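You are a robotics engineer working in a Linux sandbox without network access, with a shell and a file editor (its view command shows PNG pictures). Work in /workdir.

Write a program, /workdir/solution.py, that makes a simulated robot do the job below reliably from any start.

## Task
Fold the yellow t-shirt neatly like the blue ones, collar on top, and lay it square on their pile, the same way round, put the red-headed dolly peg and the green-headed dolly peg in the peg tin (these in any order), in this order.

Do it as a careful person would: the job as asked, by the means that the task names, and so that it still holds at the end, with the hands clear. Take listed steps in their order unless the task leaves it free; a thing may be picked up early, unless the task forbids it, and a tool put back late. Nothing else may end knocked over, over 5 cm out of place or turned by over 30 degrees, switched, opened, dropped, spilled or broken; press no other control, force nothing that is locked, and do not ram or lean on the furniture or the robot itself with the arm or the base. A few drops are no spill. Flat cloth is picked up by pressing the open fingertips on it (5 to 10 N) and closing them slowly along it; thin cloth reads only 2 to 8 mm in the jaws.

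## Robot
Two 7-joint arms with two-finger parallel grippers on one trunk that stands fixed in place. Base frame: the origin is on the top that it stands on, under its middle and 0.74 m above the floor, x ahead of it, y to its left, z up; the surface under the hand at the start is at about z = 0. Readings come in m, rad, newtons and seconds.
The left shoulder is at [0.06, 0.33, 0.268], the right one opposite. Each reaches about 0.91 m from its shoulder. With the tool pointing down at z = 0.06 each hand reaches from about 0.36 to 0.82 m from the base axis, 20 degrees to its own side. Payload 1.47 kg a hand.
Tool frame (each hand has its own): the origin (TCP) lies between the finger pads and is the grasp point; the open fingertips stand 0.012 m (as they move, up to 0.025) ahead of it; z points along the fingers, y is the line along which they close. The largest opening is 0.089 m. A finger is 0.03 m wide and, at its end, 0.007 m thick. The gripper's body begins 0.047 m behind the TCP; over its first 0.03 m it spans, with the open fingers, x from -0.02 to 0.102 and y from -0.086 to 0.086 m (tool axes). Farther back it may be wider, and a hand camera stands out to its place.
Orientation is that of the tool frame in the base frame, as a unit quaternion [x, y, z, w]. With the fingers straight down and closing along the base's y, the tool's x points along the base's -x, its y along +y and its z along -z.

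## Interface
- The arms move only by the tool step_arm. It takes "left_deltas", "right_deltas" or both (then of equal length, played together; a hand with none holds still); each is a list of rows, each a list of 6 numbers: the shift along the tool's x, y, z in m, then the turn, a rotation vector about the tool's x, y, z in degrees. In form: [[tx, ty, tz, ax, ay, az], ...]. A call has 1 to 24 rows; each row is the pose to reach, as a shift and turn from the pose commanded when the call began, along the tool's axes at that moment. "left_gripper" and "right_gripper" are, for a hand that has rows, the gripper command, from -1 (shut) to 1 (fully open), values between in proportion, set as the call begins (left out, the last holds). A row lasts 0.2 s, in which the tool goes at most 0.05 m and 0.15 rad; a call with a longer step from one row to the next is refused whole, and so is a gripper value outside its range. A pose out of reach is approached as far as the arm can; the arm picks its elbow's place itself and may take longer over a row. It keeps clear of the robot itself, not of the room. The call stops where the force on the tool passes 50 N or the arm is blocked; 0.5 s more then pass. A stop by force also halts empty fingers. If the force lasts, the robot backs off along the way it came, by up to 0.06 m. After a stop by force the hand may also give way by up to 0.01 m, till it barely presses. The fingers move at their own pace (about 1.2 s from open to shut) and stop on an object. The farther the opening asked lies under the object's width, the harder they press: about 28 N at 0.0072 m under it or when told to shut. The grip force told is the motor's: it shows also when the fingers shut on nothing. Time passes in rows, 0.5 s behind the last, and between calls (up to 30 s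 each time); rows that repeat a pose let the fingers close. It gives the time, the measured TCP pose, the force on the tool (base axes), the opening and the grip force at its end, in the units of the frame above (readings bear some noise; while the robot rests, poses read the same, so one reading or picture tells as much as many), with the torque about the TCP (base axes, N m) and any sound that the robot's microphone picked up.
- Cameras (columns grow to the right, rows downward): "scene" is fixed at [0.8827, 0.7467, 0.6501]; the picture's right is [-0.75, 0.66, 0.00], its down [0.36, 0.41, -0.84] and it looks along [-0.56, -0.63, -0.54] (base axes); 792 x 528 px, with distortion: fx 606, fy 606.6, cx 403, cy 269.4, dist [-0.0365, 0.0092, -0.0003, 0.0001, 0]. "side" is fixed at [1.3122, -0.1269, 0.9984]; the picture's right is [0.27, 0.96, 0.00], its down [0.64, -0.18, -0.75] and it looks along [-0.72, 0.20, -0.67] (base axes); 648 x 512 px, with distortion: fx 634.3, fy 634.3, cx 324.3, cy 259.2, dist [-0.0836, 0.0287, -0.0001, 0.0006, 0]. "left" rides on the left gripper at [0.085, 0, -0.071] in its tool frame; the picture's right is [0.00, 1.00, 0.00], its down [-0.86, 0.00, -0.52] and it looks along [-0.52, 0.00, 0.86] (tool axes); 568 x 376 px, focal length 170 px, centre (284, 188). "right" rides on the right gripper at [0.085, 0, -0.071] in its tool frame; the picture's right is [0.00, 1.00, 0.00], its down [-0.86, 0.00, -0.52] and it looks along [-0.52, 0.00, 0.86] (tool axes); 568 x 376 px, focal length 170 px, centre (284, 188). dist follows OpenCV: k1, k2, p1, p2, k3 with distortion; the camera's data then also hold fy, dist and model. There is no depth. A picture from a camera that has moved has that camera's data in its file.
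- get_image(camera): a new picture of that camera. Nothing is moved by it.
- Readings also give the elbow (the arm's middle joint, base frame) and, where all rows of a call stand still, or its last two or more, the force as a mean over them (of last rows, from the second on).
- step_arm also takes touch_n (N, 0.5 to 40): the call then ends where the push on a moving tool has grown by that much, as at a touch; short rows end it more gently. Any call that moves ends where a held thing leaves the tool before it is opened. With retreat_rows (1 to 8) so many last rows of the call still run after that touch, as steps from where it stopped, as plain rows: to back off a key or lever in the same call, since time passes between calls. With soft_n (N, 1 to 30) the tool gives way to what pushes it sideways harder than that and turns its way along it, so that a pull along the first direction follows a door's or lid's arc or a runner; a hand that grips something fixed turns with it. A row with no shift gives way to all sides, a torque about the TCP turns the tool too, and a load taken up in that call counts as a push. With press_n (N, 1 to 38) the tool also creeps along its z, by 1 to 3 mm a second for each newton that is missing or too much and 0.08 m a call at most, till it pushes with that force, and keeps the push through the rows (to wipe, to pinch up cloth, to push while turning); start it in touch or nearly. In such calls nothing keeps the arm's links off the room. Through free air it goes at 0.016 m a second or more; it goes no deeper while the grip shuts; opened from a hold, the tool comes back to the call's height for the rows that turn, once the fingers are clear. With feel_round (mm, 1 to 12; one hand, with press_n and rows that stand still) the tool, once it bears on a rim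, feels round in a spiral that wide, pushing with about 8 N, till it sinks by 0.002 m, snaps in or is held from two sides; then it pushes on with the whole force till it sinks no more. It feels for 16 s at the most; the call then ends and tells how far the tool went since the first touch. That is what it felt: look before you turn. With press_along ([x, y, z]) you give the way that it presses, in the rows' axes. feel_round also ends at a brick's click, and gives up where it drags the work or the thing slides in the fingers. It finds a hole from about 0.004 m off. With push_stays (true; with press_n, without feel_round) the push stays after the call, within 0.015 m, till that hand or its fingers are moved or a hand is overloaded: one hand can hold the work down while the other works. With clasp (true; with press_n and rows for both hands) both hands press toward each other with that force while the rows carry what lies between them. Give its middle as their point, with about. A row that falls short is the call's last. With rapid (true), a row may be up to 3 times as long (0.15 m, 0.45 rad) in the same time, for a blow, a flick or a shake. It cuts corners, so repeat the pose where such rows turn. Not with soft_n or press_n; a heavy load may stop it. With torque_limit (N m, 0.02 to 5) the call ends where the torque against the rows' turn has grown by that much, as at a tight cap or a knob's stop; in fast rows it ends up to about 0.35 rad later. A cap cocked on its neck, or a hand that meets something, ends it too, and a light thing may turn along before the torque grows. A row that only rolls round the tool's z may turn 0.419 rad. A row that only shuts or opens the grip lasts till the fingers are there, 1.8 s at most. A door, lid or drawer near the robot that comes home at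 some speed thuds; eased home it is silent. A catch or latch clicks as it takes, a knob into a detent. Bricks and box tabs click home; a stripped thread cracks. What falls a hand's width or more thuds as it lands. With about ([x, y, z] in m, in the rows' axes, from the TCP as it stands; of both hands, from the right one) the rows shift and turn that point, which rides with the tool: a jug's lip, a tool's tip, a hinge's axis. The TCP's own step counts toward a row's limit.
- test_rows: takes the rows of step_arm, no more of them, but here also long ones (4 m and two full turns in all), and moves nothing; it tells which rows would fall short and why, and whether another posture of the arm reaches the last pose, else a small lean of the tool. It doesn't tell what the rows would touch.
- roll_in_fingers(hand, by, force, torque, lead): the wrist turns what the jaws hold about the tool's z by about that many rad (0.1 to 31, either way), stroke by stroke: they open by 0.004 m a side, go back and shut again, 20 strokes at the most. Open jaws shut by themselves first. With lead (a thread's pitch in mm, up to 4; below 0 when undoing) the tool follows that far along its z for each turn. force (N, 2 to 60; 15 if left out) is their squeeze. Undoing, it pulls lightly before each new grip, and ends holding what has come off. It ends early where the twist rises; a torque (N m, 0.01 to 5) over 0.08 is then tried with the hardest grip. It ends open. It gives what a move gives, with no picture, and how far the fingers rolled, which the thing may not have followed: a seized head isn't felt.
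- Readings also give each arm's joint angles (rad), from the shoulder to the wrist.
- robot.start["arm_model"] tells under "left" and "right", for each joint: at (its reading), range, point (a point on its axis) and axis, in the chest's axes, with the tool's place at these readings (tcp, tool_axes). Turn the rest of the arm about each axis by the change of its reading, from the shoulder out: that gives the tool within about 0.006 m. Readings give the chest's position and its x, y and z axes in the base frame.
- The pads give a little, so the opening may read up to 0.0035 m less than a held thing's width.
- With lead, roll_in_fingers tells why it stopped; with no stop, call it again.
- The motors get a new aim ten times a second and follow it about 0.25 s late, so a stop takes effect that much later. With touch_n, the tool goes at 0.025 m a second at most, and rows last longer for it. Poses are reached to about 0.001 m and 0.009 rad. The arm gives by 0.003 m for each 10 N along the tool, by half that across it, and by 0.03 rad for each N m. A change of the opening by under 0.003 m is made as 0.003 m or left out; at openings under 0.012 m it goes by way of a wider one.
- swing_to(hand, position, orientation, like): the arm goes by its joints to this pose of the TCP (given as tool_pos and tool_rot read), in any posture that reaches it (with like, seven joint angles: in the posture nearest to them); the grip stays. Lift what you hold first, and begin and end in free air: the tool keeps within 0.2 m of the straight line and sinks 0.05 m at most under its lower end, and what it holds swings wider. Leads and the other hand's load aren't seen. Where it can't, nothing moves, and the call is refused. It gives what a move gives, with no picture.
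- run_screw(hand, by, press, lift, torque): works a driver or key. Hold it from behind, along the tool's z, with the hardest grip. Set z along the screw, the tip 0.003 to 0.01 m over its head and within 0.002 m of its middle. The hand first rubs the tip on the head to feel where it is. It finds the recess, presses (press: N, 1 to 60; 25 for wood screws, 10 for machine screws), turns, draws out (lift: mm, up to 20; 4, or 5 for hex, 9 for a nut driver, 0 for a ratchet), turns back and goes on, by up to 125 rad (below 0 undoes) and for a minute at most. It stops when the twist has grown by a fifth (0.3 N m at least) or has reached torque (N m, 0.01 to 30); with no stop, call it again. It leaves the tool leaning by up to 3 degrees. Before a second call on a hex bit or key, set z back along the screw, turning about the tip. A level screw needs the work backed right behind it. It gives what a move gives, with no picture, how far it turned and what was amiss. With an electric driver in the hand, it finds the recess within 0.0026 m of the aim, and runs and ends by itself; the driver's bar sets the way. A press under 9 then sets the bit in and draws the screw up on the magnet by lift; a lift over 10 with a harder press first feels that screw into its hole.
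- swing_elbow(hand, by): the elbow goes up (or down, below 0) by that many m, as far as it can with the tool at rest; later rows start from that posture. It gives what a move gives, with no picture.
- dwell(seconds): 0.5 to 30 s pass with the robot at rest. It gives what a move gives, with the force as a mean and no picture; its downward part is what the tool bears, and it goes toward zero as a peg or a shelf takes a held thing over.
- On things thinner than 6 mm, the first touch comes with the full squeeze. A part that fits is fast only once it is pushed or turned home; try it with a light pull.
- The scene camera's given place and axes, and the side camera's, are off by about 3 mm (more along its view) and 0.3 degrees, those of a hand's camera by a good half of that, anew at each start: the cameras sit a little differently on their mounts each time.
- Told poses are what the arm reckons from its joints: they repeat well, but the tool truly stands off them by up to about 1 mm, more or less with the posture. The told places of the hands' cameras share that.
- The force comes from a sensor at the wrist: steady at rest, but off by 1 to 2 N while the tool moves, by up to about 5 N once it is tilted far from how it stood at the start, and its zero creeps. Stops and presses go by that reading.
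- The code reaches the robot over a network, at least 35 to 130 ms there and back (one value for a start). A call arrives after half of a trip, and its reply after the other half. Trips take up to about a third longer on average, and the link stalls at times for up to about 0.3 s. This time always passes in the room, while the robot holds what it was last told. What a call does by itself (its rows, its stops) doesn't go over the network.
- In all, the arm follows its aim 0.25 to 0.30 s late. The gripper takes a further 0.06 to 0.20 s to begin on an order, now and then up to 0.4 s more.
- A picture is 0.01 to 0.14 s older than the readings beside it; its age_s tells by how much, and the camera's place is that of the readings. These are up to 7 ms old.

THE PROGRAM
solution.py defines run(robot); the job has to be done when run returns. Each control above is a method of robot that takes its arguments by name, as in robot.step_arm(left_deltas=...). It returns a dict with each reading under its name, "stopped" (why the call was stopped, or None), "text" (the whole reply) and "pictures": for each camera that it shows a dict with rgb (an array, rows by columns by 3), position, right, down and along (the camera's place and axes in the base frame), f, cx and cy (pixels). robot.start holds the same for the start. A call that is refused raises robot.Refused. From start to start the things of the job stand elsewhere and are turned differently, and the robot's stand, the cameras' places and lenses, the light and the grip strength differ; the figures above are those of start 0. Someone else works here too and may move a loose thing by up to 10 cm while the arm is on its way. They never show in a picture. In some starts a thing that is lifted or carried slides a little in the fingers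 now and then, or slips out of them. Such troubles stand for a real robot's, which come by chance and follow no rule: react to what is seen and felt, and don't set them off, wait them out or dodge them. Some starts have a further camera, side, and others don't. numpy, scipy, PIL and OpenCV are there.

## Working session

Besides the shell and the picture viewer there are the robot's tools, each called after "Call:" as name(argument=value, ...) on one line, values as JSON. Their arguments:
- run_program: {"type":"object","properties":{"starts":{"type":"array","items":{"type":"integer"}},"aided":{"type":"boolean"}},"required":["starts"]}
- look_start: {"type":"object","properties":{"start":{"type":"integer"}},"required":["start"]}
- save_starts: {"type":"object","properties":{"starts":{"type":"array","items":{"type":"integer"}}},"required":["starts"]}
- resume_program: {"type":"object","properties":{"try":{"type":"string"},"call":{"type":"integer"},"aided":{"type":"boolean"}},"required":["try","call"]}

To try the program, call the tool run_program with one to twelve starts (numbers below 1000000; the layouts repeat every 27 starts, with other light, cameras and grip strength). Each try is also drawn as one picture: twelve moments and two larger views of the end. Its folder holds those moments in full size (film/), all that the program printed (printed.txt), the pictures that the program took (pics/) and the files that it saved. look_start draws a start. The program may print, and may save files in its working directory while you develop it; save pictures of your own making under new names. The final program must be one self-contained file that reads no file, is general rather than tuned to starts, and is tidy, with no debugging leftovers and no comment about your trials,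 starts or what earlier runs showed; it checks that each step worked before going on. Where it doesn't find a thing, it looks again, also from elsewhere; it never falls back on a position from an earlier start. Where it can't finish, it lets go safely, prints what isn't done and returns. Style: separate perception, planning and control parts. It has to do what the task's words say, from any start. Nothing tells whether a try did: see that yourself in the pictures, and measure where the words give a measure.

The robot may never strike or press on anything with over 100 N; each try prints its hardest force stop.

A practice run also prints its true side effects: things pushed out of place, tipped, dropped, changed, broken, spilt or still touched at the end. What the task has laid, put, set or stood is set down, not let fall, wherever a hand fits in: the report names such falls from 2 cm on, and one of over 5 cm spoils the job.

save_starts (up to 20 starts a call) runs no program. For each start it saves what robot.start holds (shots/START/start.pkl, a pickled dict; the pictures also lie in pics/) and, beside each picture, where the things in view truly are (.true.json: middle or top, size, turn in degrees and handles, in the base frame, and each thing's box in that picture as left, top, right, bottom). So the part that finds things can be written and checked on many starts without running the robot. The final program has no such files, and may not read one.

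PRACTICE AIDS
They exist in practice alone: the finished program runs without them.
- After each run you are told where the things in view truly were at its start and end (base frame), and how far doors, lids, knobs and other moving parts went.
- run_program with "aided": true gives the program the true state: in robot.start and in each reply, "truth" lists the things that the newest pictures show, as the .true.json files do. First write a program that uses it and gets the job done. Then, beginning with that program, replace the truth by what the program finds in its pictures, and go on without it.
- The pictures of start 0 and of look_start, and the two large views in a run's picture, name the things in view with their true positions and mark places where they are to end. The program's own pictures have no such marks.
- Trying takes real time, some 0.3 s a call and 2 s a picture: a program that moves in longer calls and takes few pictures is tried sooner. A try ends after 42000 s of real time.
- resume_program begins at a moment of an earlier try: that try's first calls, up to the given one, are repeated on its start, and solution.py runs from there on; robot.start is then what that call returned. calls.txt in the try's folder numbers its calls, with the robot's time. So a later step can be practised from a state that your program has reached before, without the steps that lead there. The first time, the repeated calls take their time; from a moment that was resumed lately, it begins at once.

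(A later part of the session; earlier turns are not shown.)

```bash
cd /workdir && cat src/5_job.py
```

```text
# ============================================================================================ job

class Job:
    """The steps of the job. Each looks first, acts, and is checked by the next look."""

    def __init__(self, robot):
        self.robot = robot
        self.arms = Arms(robot)
        self.table_end = self.obstacles = self.hem_place = self.pile = self.tin = None
        self.cloth = None  # as last seen; None once it has been touched
        self.cloth_place, self.cloth_is_wide = None, False

    # ------------------------------------------------------------------------------------ looking

    def search(self, hand, find, what, first, wide=False):
        """Looks down on the first place, then on others, until find makes something of a picture."""
        others = [(0.45, 0.3), (0.3, 0.42), (0.55, 0.15), (0.35, 0.1)]
        for index, place in enumerate([first] + [np.array(other) * (1, 1 if hand == 'left' else -0.5) for other in others]):
            self.look_from({hand: overhead(hand, place, wide or index > 0)})
            found = find(self.arms.photo(hand))
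            if found is not None:
                return found
        raise Trouble(f'{what} cannot be found')

    def look_from(self, views):
        """Brings hands to viewing poses; a hand that has none steps aside."""
        goals = {hand: views.get(hand, aside(hand, views.values())) for hand in HANDS}
        way = {hand: goal for hand, goal in goals.items() if np.linalg.norm(self.arms.pose(hand)[:3] - goal[:3]) > 0.01}
        if way:
            self.arms.travel(way, None if self.arms.holds_peg() else FULL_OPENING)

    def survey(self):
        self.arms.swing('left', pose((0.36, 0.36), 0.36, 180, (20, 0)))
        self.arms.swing('right', pose((0.29, -0.1), 0.38, 180, (20, 0)))
        left, right = self.arms.photo('left'), self.arms.photo('right')
        self.table_end, self.obstacles = find_room(right)
        self.hem_place = plan_hem_place(self.table_end, self.obstacles)
        cloth = find_cloth(right, 0.02)
        self.cloth_place = self.hem_place - 0.2 * AHEAD if cloth is None else cloth.points.mean(axis=0)
        self.pile = find_pile(left) or self.search('left', find_pile, 'the pile', np.array([0.45, 0.48]))
        self.tin = find_tin(left) or self.search('left', find_tin, 'the tin', np.array([0.4, 0.25]))
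        return find_free_table(left)

    def look_at_cloth(self):
        """The shirt as it lies now, seen from nearly straight above it."""
        for _ in range(3):
            if self.cloth is not None:
                break
            on_pile = self.pile.distance(self.cloth_place) < 0.03
            height = PILE_TOP + 0.012 if on_pile else 0.005 if self.cloth_is_wide else 0.01
            cloth = self.search('left' if self.cloth_place[1] > 0.15 else 'right', lambda picture: find_cloth(picture, height),
                                'the yellow shirt', self.cloth_place, self.cloth_is_wide)
            low, high = cloth.points.min(axis=0), cloth.points.max(axis=0)
            is_wide = (high - low).max() > 0.33
            if np.linalg.norm((low + high) / 2 - self.cloth_place) < 0.09 and is_wide <= self.cloth_is_wide:
                self.cloth = cloth
            self.cloth_place, self.cloth_is_wide = (low + high) / 2, is_wide
        if self.cloth is None:
            raise Trouble('the yellow shirt cannot be seen whole')
        return self.cloth

    def look_at_pile(self):
        for _ in range(3):
            earlier, self.pile = self.pile, self.search('left', find_pile, 'the pile', self.pile.centre)
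            if np.linalg.norm(self.pile.centre - earlier.centre) < 0.04:
                break

    # -------------------------------------------------------------------------------------- shirt

    def achieve(self, is_done, act, tries=3):
        """Acts on the shirt until it is seen to be as wanted. Returns whether it is."""
        for _ in range(tries):
            cloth = self.look_at_cloth()
            if is_done(cloth):
                return True
            self.cloth = None
            try:
                if act(cloth) is False:
                    return False
            except (Trouble, self.robot.Refused) as trouble:
                print(f'A move on the shirt failed: {trouble}')
                self.arms.let_go()
        return is_done(self.look_at_cloth())

    def expect_cloth(self, place, is_wide):
        self.cloth_place, self.cloth_is_wide = place, is_wide

    def is_flat(self, cloth):
        body = find_body(cloth)
        return (body is not None and body.width > SHIRT_WIDTH - 0.05 and abs(heading(body.axis)) < 10
                and cloth.area > 0.85 * SHIRT_LENGTH * SHIRT_WIDTH
                and np.linalg.norm(body.at(body.length / 2) - self.hem_place) < 0.045)

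    def spread(self, cloth):
        """One move toward a flat shirt."""
        hem = find_hem(cloth)
        if hem is not None and hem.width > 0.22 and cloth.area > 0.06:
            return self.lay_by_hem(hem)
        right_tip, left_tip = find_tips(cloth)
        plans = {'left': plan_sleeve_grip('left', *left_tip), 'right': plan_sleeve_grip('right', *right_tip)}
        if is_cramped(plans['right'][0], self.obstacles):
            return self.drag_heap(*plans['left'])
        return self.stretch_by_sleeves(plans)

    def drag_heap(self, grip, run_up):
        """Pulls the heap into the open with the left hand."""
        self.look_from({'left': shifted(run_up, z=0.15)})
        self.arms.pinch({'left': grip}, NARROW, {'left': run_up})
        pull = np.array([0.45, self.hem_place[1] + 0.12]) - grip[:2]
        pull *= min(1, 0.16 / np.linalg.norm(pull))
        self.expect_cloth(self.cloth_place + 0.6 * pull, False)
        self.arms.carry_cloth({'left': [shifted(grip, 0.2 * pull, 0.009), shifted(grip, pull, 0.007)]}, 0.03)
        self.arms.release(['left'], WIDE, 0.02 * unit(pull))

    def stretch_by_sleeves(self, plans):
        """Takes the heap by the two corners that stick out of it, stretches it and lays it down."""
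        arms, y, yaws = self.arms, plan_stretch_lane(self.hem_place, self.obstacles), (270, 180)
        arms.pinch({hand: grip for hand, (grip, _) in plans.items()}, NARROW,
                   {hand: run_up for hand, (_, run_up) in plans.items()})
        self.expect_cloth(np.array([0.34, y]), True)
        lifted = {hand: reaching(hand, tips_of(arms.pose(hand))[:2], 0.145, arms.pose(hand)[3]) for hand in HANDS}
        arms.carry_cloth(as_way([lifted, side_by_side(0.42, y, 0.335, 0.36, yaws)]))
        span = self.stretch(side_by_side(0.42, y, 0.335, 0.52, yaws), 2.0)
        arms.carry_cloth(plan_lay_by_sleeves(y, span, self.table_end, yaws))
        arms.release(HANDS, WIDE)

    def stretch(self, apart, force):
        """Draws the hands apart until the cloth between them is taut. Returns a span just short of that."""
        self.arms.carry_cloth(apart, 0.01, touch_n=force)
        return tips_of(self.arms.pose('left'))[1] - tips_of(self.arms.pose('right'))[1] - 0.008

    def lay_by_hem(self, hem):
        """Hangs the shirt from the corners of its hem and lays it out flat, collar toward the robot."""
        grips, (left, right) = plan_hem_grips(hem, self.obstacles)
        arms, place, span = self.arms, self.hem_place + [0, (left - right) / 2], left + right
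        arms.pinch(grips, NARROW)
        self.expect_cloth(self.hem_place - SHIRT_LENGTH / 2 * AHEAD, True)
        arms.carry_cloth(as_way([side_by_side(hem.centre[0] - 0.14, (hem.centre[1] + place[1]) / 2, 0.275, span - 0.01),
                                 side_by_side(0.25, place[1], 0.425, span - 0.01)]))
        span = self.stretch(side_by_side(0.25, place[1], 0.425, span + 0.05), 1.5)
        arms.carry_cloth(plan_lay_by_hem(place, span))
        arms.release(HANDS, NARROW)

    def fold_side(self, side):
        """Folds one side in, so that the strip left is centred on the collar and as wide as the pile."""
        width = self.pile.width - 0.012

        def half_width(cloth, body):
            other = np.median(side_reach(cloth, body, -side))
            return width / 2 if other > width / 2 + 0.03 else np.clip(width - other, width / 2 - 0.012, width / 2 + 0.012)

        def is_done(cloth):
            body = find_body(cloth)
            return body is not None and side_reach(cloth, body, side).max() < half_width(cloth, body) + 0.022

        def fold(cloth):
            body = find_body(cloth)
            if body is None:
                return False
            grips, way = plan_side_fold(cloth, body, side, half_width(cloth, body), self.table_end, self.obstacles)
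            self.arms.pinch(grips, NARROW)
            self.arms.carry_cloth(way, 0.03)
            self.arms.release(HANDS, MEDIUM, -0.03 * side * left_of(body.axis))

        return self.achieve(is_done, fold)

    def fold_in_half(self, cloth):
        body = find_body(cloth)
        if body is None:
            return False
        length = self.pile.length + 0.002
        grips, way = plan_half_fold(cloth, body, length)
        self.arms.pinch(grips, MEDIUM)
        self.expect_cloth(body.at(length / 2 + 0.02), False)
        self.arms.carry_cloth(way, 0.04)
        self.arms.release(HANDS, NARROW, 0.045 * body.axis)

    def packet_place(self):
        """Where the packet is turned the pile's way round: on the open table, well inside its far edge."""
        return Box(np.array([min(0.42, self.table_end - 0.15), self.hem_place[1]]), self.pile.axis, 0, 0)

    def spin(self, packet):
        """Presses on the packet's middle with spread fingers, and slides and turns it on the table."""
        grip, way = plan_spin(packet, self.packet_place())
        self.look_from({'right': shifted(grip, z=0.15)})
        self.arms.press({'right': grip}, FULL_OPENING, 5)
        self.expect_cloth(self.packet_place().centre, False)
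        sunk = self.arms.pose('right')[2] - grip[2] - 0.0015
        self.arms.move({'right': [shifted(tool, z=sunk) for tool in way]}, 0.015, press_n=5)
        self.arms.move({'right': shifted(self.arms.pose('right'), z=0.09)})

    def bring_to_pile(self, cloth):
        """One move of the packet: a turn on the table, or the carry onto the pile."""
        packet = find_packet(cloth)
        if packet is None:
            return False
        if packet.axis @ self.pile.axis < np.cos(np.radians(20)):
            return self.spin(packet)
        self.look_at_pile()
        self.look_from({})
        return self.carry_to_pile(Carry(cloth, packet))

    def carry_to_pile(self, carry):
        arms, goal = self.arms, carry.goal_on(self.pile)
        arms.pinch_edges(carry.grips(), carry.squeeze())
        arms.carry_cloth(carry.lift(), 0.035)
        try:
            arms.carry_cloth(carry.cross(arms.between_hands(), goal), 0.04)
        except Trouble:
            arms.move(carry.cross(arms.between_hands(), carry.packet))
            arms.move(carry.lay(carry.packet, 0.0), 0.025)
            raise
        self.expect_cloth(self.pile.centre, False)
        arms.carry_cloth(carry.lay(goal, PILE_TOP), 0.025)
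        arms.release(HANDS, WIDE)

    def is_on_pile(self, cloth):
        packet = find_packet(cloth)
        return packet is not None and self.pile.distance(packet.centre) < 0

    def is_centred(self, cloth):
        packet = find_packet(cloth)
        if packet is None:
            return False
        overhang, shortfall, shift = misfit(cloth, packet, self.pile)
        return (overhang < 0.02 and shortfall < 0.028) or np.linalg.norm(shift) < 0.012

    def tug(self, cloth):
        packet = find_packet(cloth)
        if packet is None:
            return False
        plan = plan_tug(cloth, packet, misfit(cloth, packet, self.pile)[2])
        if plan is None:
            return False
        grips, way = plan
        self.arms.pinch(grips, WIDE)
        self.arms.carry_cloth(way, 0.012)
        self.arms.release(['left'], WIDE)

    def do_shirt(self):
        for _ in range(2):
            if (self.achieve(self.is_flat, self.spread, 7) and self.fold_side(-1) and self.fold_side(1)
                    and self.achieve(lambda cloth: find_packet(cloth) is not None, self.fold_in_half)
                    and self.achieve(self.is_on_pile, self.bring_to_pile, 4)):
                if not self.achieve(self.is_centred, self.tug, 2):
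                    print('The yellow shirt does not lie quite square on the pile.')
                return
        raise Trouble('it would not fold')

    # --------------------------------------------------------------------------------------- pegs

    def peg_lookout(self):
        return self.tin.centre + 0.08 * AHEAD

    def pick_peg(self, peg, colour):
        """Takes a peg, after looking at it once more from right above."""
        arms = self.arms
        for _ in range(3):
            arms.travel({'left': over_peg(peg, 0.095)}, PEG_OPENING)
            earlier, peg = peg, find_peg(arms.photo('left'), colour, peg.centre)
            if peg is None:
                raise Trouble('it is no longer where it was seen')
            if np.linalg.norm(peg.centre - earlier.centre) < 0.015:
                break
        arms.move({'left': [over_peg(peg, 0.07), over_peg(peg, 0.034)]}, 0.03)
        arms.move({'left': over_peg(peg, -0.004)}, touch_n=4)
        if tips_of(arms.pose('left'))[2] > 0.019:
            raise Trouble('the fingers met something on the way down')
        arms.move({'left': shifted(arms.pose('left'), z=0.001)}, opening=0)
        self.carry_peg(peg)

    def carry_peg(self, bed):
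        self.arms.move({'left': over_peg(bed, PEG_CARRY_HEIGHT)})
        if not self.arms.holds_peg():
            raise Trouble('it is not in the jaws')

    def set_peg_down(self, bed, floor):
        """Lowers the held peg until it touches. Lets go, and returns True, only if it went all the way down."""
        arms = self.arms
        arms.move({'left': over_peg(bed, floor - 0.004)}, touch_n=3.5)
        if tips_of(arms.pose('left'))[2] > floor + 0.024:
            self.carry_peg(bed)
            return False
        arms.release(['left'], arms.width('left') + 0.009)
        return True

    def clear_pegs_from_pile(self, free, clearance):
        """Moves a peg aside that could not be taken later without brushing the folded shirt."""
        for colour in PEG_COLOURS:
            peg = find_peg(self.search('left', lambda picture: picture, 'a view', self.peg_lookout()), colour)
            rest = plan_peg_rest(free, clearance, self.hem_place, self.pile, self.tin)
            if peg is not None and rest is not None and crowds_pile(peg, self.pile):
                clearance = np.minimum(clearance, rest.distance(free))
                try:
                    self.pick_peg(peg, colour)
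                    self.carry_peg(rest)
                    if not self.set_peg_down(rest, 0.0):
                        raise Trouble('something is in the way')
                except Trouble as trouble:
                    print(f'The {colour} peg could not be moved aside: {trouble}')
                    self.arms.let_go()

    def look_into_tin(self):
        """Where the heads of the pegs in the tin lie, by colour."""
        def tin_and_heads(picture):
            tin = find_tin(picture)
            return tin and (tin, heads_in_tin(picture, tin))

        self.tin, heads = self.search('left', tin_and_heads, 'the tin', self.peg_lookout())
        return heads

    def tin_has_stayed(self):
        """A check from right above the tin, where the hand hides too much of it to find it afresh."""
        tin = find_tin(self.arms.photo('left'), self.tin)
        return tin is not None and np.linalg.norm(tin.centre - self.tin.centre) < 0.013

    def stow_peg(self, colour, heads):
        peg = self.search('left', lambda picture: find_peg(picture, colour), f'the {colour} peg', self.peg_lookout())
        self.pick_peg(peg, colour)
        # A peg that has slid in the jaws meets the rim with one end: it is tried again farther along the tin.
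        for index, shift in enumerate((0, 0, 0.012, -0.012, 0.024, -0.024)):
            bed = plan_peg_bed(self.tin, [head for other, head in heads.items() if other != colour], shift)
            self.carry_peg(bed)
            if (index > 0 or self.tin_has_stayed()) and self.set_peg_down(bed, TIN_FLOOR):
                return
            heads = self.look_into_tin()
        self.carry_peg(peg)
        raise Trouble('it does not go down into the tin')

    def do_pegs(self):
        tries = dict.fromkeys(PEG_COLOURS, 0)
        while True:
            heads = self.look_into_tin()
            missing = [colour for colour in PEG_COLOURS if colour not in heads]
            if not missing:
                return
            colour = min(missing, key=tries.get)
            if tries[colour] == 5:
                raise Trouble('not in the tin: the ' + ' and the '.join(missing) + ' peg')
            tries[colour] += 1
            try:
                self.stow_peg(colour, heads)
            except (Trouble, self.robot.Refused) as trouble:
                print(f'A try with the {colour} peg failed: {trouble}')
                self.arms.let_go()


def run(robot):
    job = Job(robot)
    undone = 'the yellow shirt is not folded on the pile, and the pegs are not in the tin'
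    try:
        job.clear_pegs_from_pile(*job.survey())
        job.do_shirt()
        undone = 'the pegs are not both in the tin'
        job.do_pegs()
    except (Trouble, robot.Refused) as trouble:
        print(f'Not done: {undone} ({trouble}).')
        try:
            job.arms.let_go()
        except (Trouble, robot.Refused) as trouble:
            print(f'The hands could not be cleared: {trouble}')
    else:
        print('Done: the yellow shirt lies folded on the pile, and both pegs are in the tin.')
```

```bash
cd /workdir && cat src/1_geometry.py src/3_planning.py
```

```text
"""Fold the yellow t-shirt, lay it on the pile of blue ones, then put both dolly pegs in the tin.

The shirt is stretched out by its sleeves, laid flat on its front by its hem, folded in from both
sides and then in half, turned round on the table, and carried to the pile with both hands.

Lengths are metres in the base frame, angles are degrees. A pose is the array
[x, y, z, yaw, lean_x, lean_y]: the tool turned by yaw about the vertical and then tipped from
straight down, so that its fingers point along the lean. The fingers close across the yaw, and the
hand's camera sits on the side opposite to it.
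"""
from dataclasses import dataclass

import cv2
import numpy as np
from scipy import ndimage, stats
from scipy.spatial.transform import Rotation

HANDS = ('left', 'right')
SHOULDER = {'left': np.array([0.06, 0.33, 0.268]), 'right': np.array([0.06, -0.33, 0.268])}
AHEAD = np.array([1.0, 0.0])
FULL_OPENING = 0.089
FINGERTIP = 0.025  # how far the nearly shut fingertips stand ahead of the tool's origin

SHIRT_LENGTH, SHIRT_WIDTH, COLLAR_WIDTH = 0.437, 0.32, 0.104
PRINT_TO_COLLAR = 0.158
FOLD_LOSS = 0.027  # the length of cloth that goes into the round of a thick fold
PILE_TOP, PILE_AREA = 0.05, 0.041
TIN_LENGTH, TIN_WIDTH, TIN_RIM, TIN_FLOOR = 0.125, 0.085, 0.053, 0.012
PEG_LENGTH, PEG_WIDTH, PEG_HEIGHT = 0.09, 0.016, 0.016
PEG_COLOURS = ('red', 'green')


class Trouble(Exception):
    """A step did not work out."""


# ======================================================================================= geometry

def unit(vector):
    return np.asarray(vector, float) / np.linalg.norm(vector)


def heading(vector):
    return float(np.degrees(np.arctan2(vector[1], vector[0])))


def direction(angle):
    return np.array([np.cos(np.radians(angle)), np.sin(np.radians(angle))])


def left_of(vector):
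    return np.array([-vector[1], vector[0]])


def near_angle(angle, reference, period=360):
    """The equivalent of an angle that lies nearest to the reference."""
    return reference + (angle - reference + period / 2) % period - period / 2


@dataclass
class Box:
    """A level rectangle; its length runs along the axis."""
    centre: np.ndarray
    axis: np.ndarray
    length: float
    width: float

    def at(self, along, across=0.0):
        return self.centre + along * self.axis + across * left_of(self.axis)

    def local(self, points):
        return (points - self.centre) @ np.array([self.axis, left_of(self.axis)]).T

    def distance(self, points):
        """Distance from the outline, negative inside."""
        beyond = np.abs(self.local(points)) - [self.length / 2, self.width / 2]
        return np.linalg.norm(np.maximum(beyond, 0), axis=-1) + np.minimum(beyond.max(axis=-1), 0)


def pose(xy, z, yaw, lean=(0, 0)):
    return np.array([xy[0], xy[1], z, yaw, lean[0], lean[1]], float)


def shifted(start, xy=(0, 0), z=0.0):
    return start + pose(xy, z, 0)


def lean_rotation(lean):
    return Rotation.from_rotvec([lean[1], -lean[0], 0], degrees=True)


def orientation(tool):
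    fingers_down = Rotation.from_euler('y', 180, degrees=True)
    return lean_rotation(tool[4:]) * Rotation.from_euler('z', tool[3], degrees=True) * fingers_down


def bearing(hand, xy):
    return heading(xy[:2] - SHOULDER[hand][:2])


# ======================================================================================= planning
# Heights here are those of the fingertips. A way maps each hand that moves to its list of poses.

NARROW, MEDIUM, WIDE = 0.03, 0.035, 0.045  # openings for pinching cloth
PEG_OPENING = 0.028
PINCH_HEIGHT = 0.006
PEG_CARRY_HEIGHT = TIN_RIM + 0.022
GRIP_SPAN = 0.14  # between the hands on the shoulders
HEM_INSET = 0.038  # from the hem to the grip that folds a side in
# The room that a pinch needs beside the low things on the left (1) and the basket on the right (-1):
HAND_ROOM = {1: 0.04, -1: 0.09}  # with the jaws opening toward them
FLAT_ROOM = {1: 0.018, -1: 0.048}  # with the hand's flat side toward them


def finger_axis(lean):
    tip = np.radians(np.hypot(*lean))
    return np.append(np.radians(lean) * np.sinc(tip / np.pi), -np.cos(tip))


def tips_at(xy, z, yaw, lean=(0, 0)):
    """The pose that puts the fingertips at a place."""
    return pose(xy, z, yaw, lean) - np.append(FINGERTIP * finger_axis(lean), [0, 0, 0])


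def tips_of(tool):
    return tool[:3] + FINGERTIP * finger_axis(tool[4:])


def strain(hand, tool):
    """How far the wrist would lie outside the range that the arm covers well; 0 within it."""
    fingers = finger_axis(tool[4:])
    flange = tool[:3] - 0.247 * fingers - SHOULDER[hand]
    outward = flange * [1, 1, 0]
    span = np.linalg.norm(flange - 0.076 * unit(outward - (outward @ fingers) * fingers))
    return max(span - 0.642, 0.148 - span, 0.165 - np.linalg.norm(outward), 0.0)


def easiest(hand, options):
    """The first of the poses that is within reach, or else the one that is nearest to it."""
    tried = []
    for tool in options:
        tried.append(tool)
        if strain(hand, tool) == 0:
            return tool
    return min(tried, key=lambda tool: strain(hand, tool))


def reaching(hand, xy, z, yaw, lean=(0, 0)):
    """Fingertips at a place, leaned from or toward the shoulder as far as the arm's reach asks for."""
    outward = direction(bearing(hand, xy))
    radial = np.dot(lean, outward)
    sideways = lean - radial * outward
    is_far = np.linalg.norm(xy - SHOULDER[hand][:2]) > 0.45
    leans = np.arange(radial, 66, 1.5) if is_far else np.arange(radial, -36, -1.5)
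    fade = 15 if is_far else np.inf
    return easiest(hand, (tips_at(xy, z, yaw, tip * outward + sideways * max(0, 1 - abs(tip - radial) / fade))
                          for tip in leans))


def pinching(hand, xy, yaw, tip=0, surface=0.0):
    """A pose just over flat cloth. It only tips about the line of closing, so that both fingers bear."""
    tips = sorted(range(-25, 23), key=lambda other: abs(other - tip))
    return easiest(hand, (tips_at(xy, surface + PINCH_HEIGHT + 0.015 * abs(np.sin(np.radians(tip))), yaw,
                                  tip * direction(yaw)) for tip in tips))


def raised(hand, tool, rise):
    """The pose lifted, and drawn in toward the shoulder if it would get out of reach."""
    lifted = shifted(tool, z=rise)
    return shifted(lifted, min(0, strain(hand, tool) - strain(hand, lifted)) * direction(bearing(hand, tool)))


def usable_yaw(hand, xy, yaw):
    """The nearest yaw that keeps the wrist's last joint off its stop."""
    return bearing(hand, xy) + np.clip((yaw - bearing(hand, xy)) % 360, 20, 340)


def overhead(hand, xy, wide=False):
    """A pose from which the hand's camera looks down on a place."""
    return reaching(hand, xy - 0.03 * AHEAD, 0.335 if wide else 0.25, 180, (15 if wide else 22, 0))


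def aside(hand, others):
    """A waiting pose that leaves the other hand room for its poses."""
    side = 1 if hand == 'left' else -1
    y = side * max([0.05 * side + 0.25] + [side * tool[1] + 0.3 for tool in others])
    return pose((0.35, y), 0.27, 180)


def as_way(moments):
    """Turns a list of simultaneous poses into a way."""
    return {hand: [moment[hand] for moment in moments] for hand in moments[0]}


def room(obstacles, origin, way, half_width=0.05):
    """How far it is from the origin to the first obstacle in a lane along the given way."""
    along, across = Box(origin, way, 0, 0).local(obstacles).T
    return along[(along > 0) & (np.abs(across) < half_width)].min(initial=0.4)


def plan_hem_place(table_end, obstacles):
    """Where the middle of the hem goes so that the flat shirt is clear of things and well within reach."""
    def merit(hem):
        body = Box(hem - SHIRT_LENGTH / 2 * AHEAD, AHEAD, SHIRT_LENGTH, SHIRT_WIDTH)
        sleeves = Box(hem - [0.31, 0.012], AHEAD, 0.17, 0.455)  # with room for the hand on the basket's side
        clearance = min(body.distance(obstacles).min(initial=0.032) - 0.012, sleeves.distance(obstacles).min(initial=0.02))
        grips = [pinching('right', hem - [0.335, 0.185], 180), pinching('left', hem - [HEM_INSET, 0.15], 180)]
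        cramp = sum(strain(hand, grip) + 0.0005 * np.hypot(*grip[4:]) for hand, grip in zip(HANDS[::-1], grips))
        return (clearance - cramp - max(0.0, hem[0] + 0.04 - table_end) - 0.05 * abs(hem[1] + 0.04)
                - 0.1 * abs(hem[0] - 0.545))

    return max((np.array([x, y]) for x in (0.52, 0.53, 0.545, 0.56) for y in np.arange(-0.12, 0.041, 0.01)), key=merit)


def plan_stretch_lane(hem, obstacles):
    """The y along which the shirt is first laid down. It tends to hang a little left of the hands."""
    left, right = (room(obstacles, hem - 0.08 * AHEAD, side * left_of(AHEAD), 0.13) for side in (1, -1))
    beside_hand = room(obstacles, np.array([0.29, hem[1]]), -left_of(AHEAD), 0.09)
    return max(hem[1] + (left - right) / 2 - 0.02, hem[1] - beside_hand + 0.245, -0.1)


def plan_sleeve_grip(hand, tip, outward):
    """A pinch on a corner that sticks out of the heap, and the pose from which the hand slides in."""
    depth, turn, run_up = (0.038, 180, 0.05) if hand == 'left' else (0.022, -90, 0.005)
    xy = tip - depth * outward
    grip = pinching(hand, xy, usable_yaw(hand, xy, heading(outward) + turn))
    return grip, shifted(grip, run_up * outward, 0.014)


def is_cramped(grip, obstacles):
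    """Whether the right hand lacks the room for a grip, so near to its shoulder, the trunk or the basket."""
    return (strain('right', grip) > 0 or np.linalg.norm(grip[:2]) < 0.15
            or np.linalg.norm(obstacles - grip[:2], axis=1).min(initial=1) < 0.085)


def side_by_side(x, y, z, span, yaws=(180, 180), lean=(0, 0)):
    return {hand: reaching(hand, np.array([x, y + side * span / 2]), z, yaw, lean)
            for hand, side, yaw in zip(HANDS, (1, -1), yaws)}


def plan_lay_by_sleeves(y, span, table_end, yaws):
    """Lowers the hanging shirt toward the robot, so that it lands on its front with the hem far."""
    back = max(0.0, 0.53 - table_end)
    profile = ((0.585, 0.305, 15, 0), (0.535, 0.245, 10, 0), (0.33, 0.075, 0, 0), (0.24, 0.045, 0, 0.06))
    return as_way([side_by_side(x - back, y, z, span - slack, yaws, (lean, 0)) for x, z, lean, slack in profile])


def plan_hem_grips(hem, obstacles):
    """Grips on both ends of the hem, or as near to them as there is room, and their distances from its middle."""
    middle, grips, reaches = hem.at(-0.017), {}, []
    for hand, side in zip(HANDS, (1, -1)):
        outward = side * left_of(hem.axis)
        reaches.append(min(hem.width / 2 - NARROW / 2, room(obstacles, middle, outward) - HAND_ROOM[side]))
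        grips[hand] = pinching(hand, middle + reaches[-1] * outward, heading(hem.axis) + 180)
    return grips, reaches


def plan_lay_by_hem(hem, span):
    """Lowers the shirt that hangs by its hem away from the robot, so that the collar lands near."""
    profile = ((0.43, 0.405), (0.39, 0.355), (0.09, 0.065), (0.02, 0.01))
    return as_way([side_by_side(hem[0] - back, hem[1], z, span) for back, z in profile])


def turn_over(start, end, low):
    """Share of the way, place and height along which a flap is turned over without being pulled."""
    radius = np.linalg.norm(end - start) / 2
    profile = ((0.2, 0.55, 0.004), (0.5, 0.87, 0.007), (0.8, 0.52, 0.014), (1, 0, 0.02), (1, 0, low))
    return [(share, start + share * (end - start), rise * radius + extra) for share, rise, extra in profile]


def plan_side_fold(cloth, body, side, half_width, table_end, obstacles):
    """Grips on the sleeve and the hem of one side (1 is left), and the way that folds them in."""
    outward = side * left_of(body.axis)
    hem_inset = max(HEM_INSET, body.at(body.length / 2, side * SHIRT_WIDTH / 2)[0] - table_end + 0.03)
    places = (0.1 - body.length / 2, body.length / 2 - hem_inset)
    grips, way = {}, {}
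    for hand, along in zip(HANDS[::side], places):
        middle = body.at(along)
        grip, space = extent(cloth.points, middle, outward) - NARROW / 2 + 0.004, room(obstacles, middle, outward)
        if grip < space - HAND_ROOM[side] + 0.008:
            grip, yaw, tip, slack = min(grip, space - HAND_ROOM[side]), heading(body.axis) + 180, 0, 0.016
        else:
            grip, yaw, tip, slack = min(grip - 0.004, space - FLAT_ROOM[side]), heading(outward), 8, 0.024
        flap = max(grip - NARROW / 2 - half_width, 0.012)
        start, end = middle + grip * outward, middle + (half_width - flap + slack) * outward
        grips[hand] = pinching(hand, start, yaw, tip)
        way[hand] = [tips_at(xy, z, yaw, grips[hand][4:]) for _, xy, z in turn_over(start, end, 0.016)]
    return grips, way


def plan_half_fold(cloth, body, length):
    """Grips on both shoulders, and the way that lays them over the hem for a packet of this length."""
    shoulders, hem = (np.clip(off_centre(cloth, body, along), -0.015, 0.015)
                      for along in (0.05 - body.length / 2, body.length / 2 - 0.04))
    lanes = {hand: body.at(0, shoulders + side * GRIP_SPAN / 2) for hand, side in zip(HANDS, (1, -1))}
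    depth = np.mean([extent(cloth.points, lane, -body.axis) for lane in lanes.values()]) - MEDIUM / 2 + 0.003
    tail = body.length / 2 - depth + MEDIUM / 2
    end = (2 * length - body.length / 2 - tail + 0.01) * body.axis + (hem - shoulders) * left_of(body.axis)
    # The jaws lie along the slope of the shoulders; the hands lean alike, to keep clear of each other.
    yaws = {'left': heading(body.axis) + 250, 'right': heading(body.axis) + 110}
    grips = {'right': pinching('right', lanes['right'] - depth * body.axis, yaws['right'], 4)}
    grips['left'] = pinching('left', lanes['left'] - depth * body.axis, yaws['left'],
                             max(4, 2 - grips['right'][4:] @ direction(yaws['right'])))
    way = {}
    for hand, side in zip(HANDS, (1, -1)):
        way[hand] = []
        for share, xy, z in turn_over(lanes[hand] - depth * body.axis, lanes[hand] + end, 0.014):
            yaw = yaws[hand] + 40 * side * share
            tip = (1 - share) * grips[hand][4:] @ direction(yaws[hand]) + 6 * share
            way[hand].append(reaching(hand, xy, z, yaw, tip * direction(yaw) - 15 * max(0, 2 * share - 1) * body.axis))
    return grips, way


def plan_spin(packet, goal):
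    """A press on the middle of the packet, and the way that slides it to the goal and turns it there."""
    turn = near_angle(heading(goal.axis) - heading(packet.axis), 0)
    yaw = near_angle(heading(packet.axis) + turn / 2, bearing('right', packet.centre) + 180, 180) - turn / 2
    way = [tips_at(goal.centre, 0.0, yaw + share * turn) for share in (0.15, 0.6, 1)]
    return tips_at(packet.centre, 0.0, yaw), way


class Carry:
    """Takes the packet by both sides, just inside the hem that is hidden underneath, and lays it down elsewhere.

    The pinched ridges stiffen the packet, so that its fold hangs DROOP below the hands and well over LEAD ahead.
    """

    HIGH, DROOP, LEAD = 0.2, 0.09, 0.058
    SQUEEZE = 0.011  # each hand moves in by this as it shuts, so that the cloth between them is not strained

    def __init__(self, cloth, packet):
        self.packet = packet
        self.top = top_length(cloth, packet)
        self.hang = SHIRT_LENGTH - FOLD_LOSS - self.top - 0.024  # from the fold to the grips
        middle = packet.at(packet.length / 2 - self.hang)
        left, right = (extent(cloth.points, middle, side * left_of(packet.axis), 0.015) for side in (1, -1))
        self.middle = middle + (left - right) / 2 * left_of(packet.axis)
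        self.span = left + right - WIDE + 0.012 - 2 * self.SQUEEZE

    def pair(self, middle, axis, z, wider=0.0):
        """Both hands, leaning apart, beside a place, or as much short of it as the arms' reach asks for."""
        for short in np.arange(0, 0.1, 0.003):
            poses = {hand: reaching(hand, middle - short * axis + (self.span / 2 + wider) * outward, z,
                                    heading(axis) + 180, -8 * outward)
                     for hand, outward in zip(HANDS, (left_of(axis), -left_of(axis)))}
            if not any(strain(hand, tool) for hand, tool in poses.items()):
                break
        return poses

    def grips(self):
        return self.pair(self.middle, self.packet.axis, 0.01, self.SQUEEZE)

    def squeeze(self):
        return {hand: -side * self.SQUEEZE * left_of(self.packet.axis) for hand, side in zip(HANDS, (1, -1))}

    def lift(self):
        return as_way([self.pair(self.middle + ahead * self.packet.axis, self.packet.axis, z)
                       for ahead, z in ((0.03, self.DROOP), (0.07, self.HIGH))])

    def goal_on(self, pile):
        """The middle of the pile, or as near to it as the fold can be set down."""
        goal = Box(pile.at(0, -0.003), pile.axis, 0, 0)
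        wanted = goal.at(self.top / 2 - self.LEAD)
        reached = tips_of(self.pair(wanted, goal.axis, PILE_TOP + self.DROOP)['right'])[:2]
        return Box(goal.at(min(0.0, (reached - wanted) @ goal.axis + 0.012)), goal.axis, 0, 0)

    def cross(self, start, goal):
        """From a place in the air to where the fold hangs just beyond its place on the goal."""
        end = goal.at(self.top / 2 - self.LEAD)
        return as_way([self.pair(start + share * (end - start), goal.axis, self.HIGH) for share in np.linspace(0, 1, 7)[1:]])

    def lay(self, goal, surface):
        """Sets the fold down and draws the packet out flat, until it lies centred on the goal."""
        profile = ((self.LEAD, self.DROOP), (self.hang - 0.035, 0.052), (self.hang - 0.008, 0.025), (self.hang - 0.003, 0.012))
        return as_way([self.pair(goal.at(self.top / 2 - back), goal.axis, surface + rise) for back, rise in profile])


def misfit(cloth, packet, pile):
    """How far the packet overhangs the pile and falls short of its edges at the worst, and the shift that centres it."""
    half = np.array([pile.length, pile.width]) / 2
    low, high = np.percentile(pile.local(cloth.points), [0.3, 99.7], axis=0)
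    low[0] = min(low[0], pile.local(packet.at(packet.length / 2 - top_length(cloth, packet)))[0])
    beyond = np.append(high - half, -low - half)
    return beyond.max(), -beyond.min(), pile.centre - pile.at(*(low + high) / 2)


def plan_tug(cloth, packet, shift):
    """A pinch round the closed edge that leads when the packet on the pile is shifted, and the way that pulls it."""
    outward = max((packet.axis, left_of(packet.axis), -left_of(packet.axis)), key=lambda edge: edge @ shift)
    if outward @ shift < 0.6 * np.linalg.norm(shift):
        return None
    xy = packet.centre + (extent(cloth.points, packet.centre, outward) - WIDE / 2 + 0.004) * outward
    grip = pinching('left', xy, near_angle(heading(outward) + 90, 135, 180), surface=PILE_TOP + 0.004)
    pull = shift - 0.004 * outward
    return {'left': grip}, {'left': [shifted(grip, z=0.016), shifted(grip, pull, 0.016), shifted(grip, pull, 0.004)]}


def over_peg(peg, z):
    """The left hand across a peg, its camera turned away from the pile."""
    xy = peg.at(0.003)
    return reaching('left', xy, z, near_angle(heading(peg.axis), max(115, bearing('left', xy) + 115), 180))


def crowds_pile(peg, pile):
    """Whether the hand, taking this peg, would brush a shirt that lies on the pile."""
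    knuckles = np.array([peg.at(along, across) for along in (-0.018, 0.018) for across in (-0.05, 0, 0.05)])
    return pile.distance(knuckles).min() < 0.006


def plan_peg_rest(free, clearance, hem, pile, tin):
    """A place on the bare table near the tin where a peg is in nobody's way, or None."""
    reach = np.linalg.norm(free - SHOULDER['left'][:2], axis=1)
    good = (clearance > 0.052) & (reach > 0.23) & (reach < 0.62) & (pile.distance(free) > 0.08)
    good &= np.abs(free[:, 1] - hem[1]) > 0.3
    if not good.any():
        return None
    return Box(free[good][tin.distance(free[good]).argmin()], left_of(AHEAD), PEG_LENGTH, PEG_WIDTH)


def plan_peg_bed(tin, taken, shift):
    """Where a peg goes in the tin: along it, beside the middle, away from a peg that lies there."""
    side = -np.sign(tin.local(taken[0])[1]) if taken else np.sign(left_of(tin.axis) @ (tin.centre - SHOULDER['left'][:2]))
    return Box(tin.at(shift, 0.011 * side), tin.axis, PEG_LENGTH, PEG_WIDTH)
```

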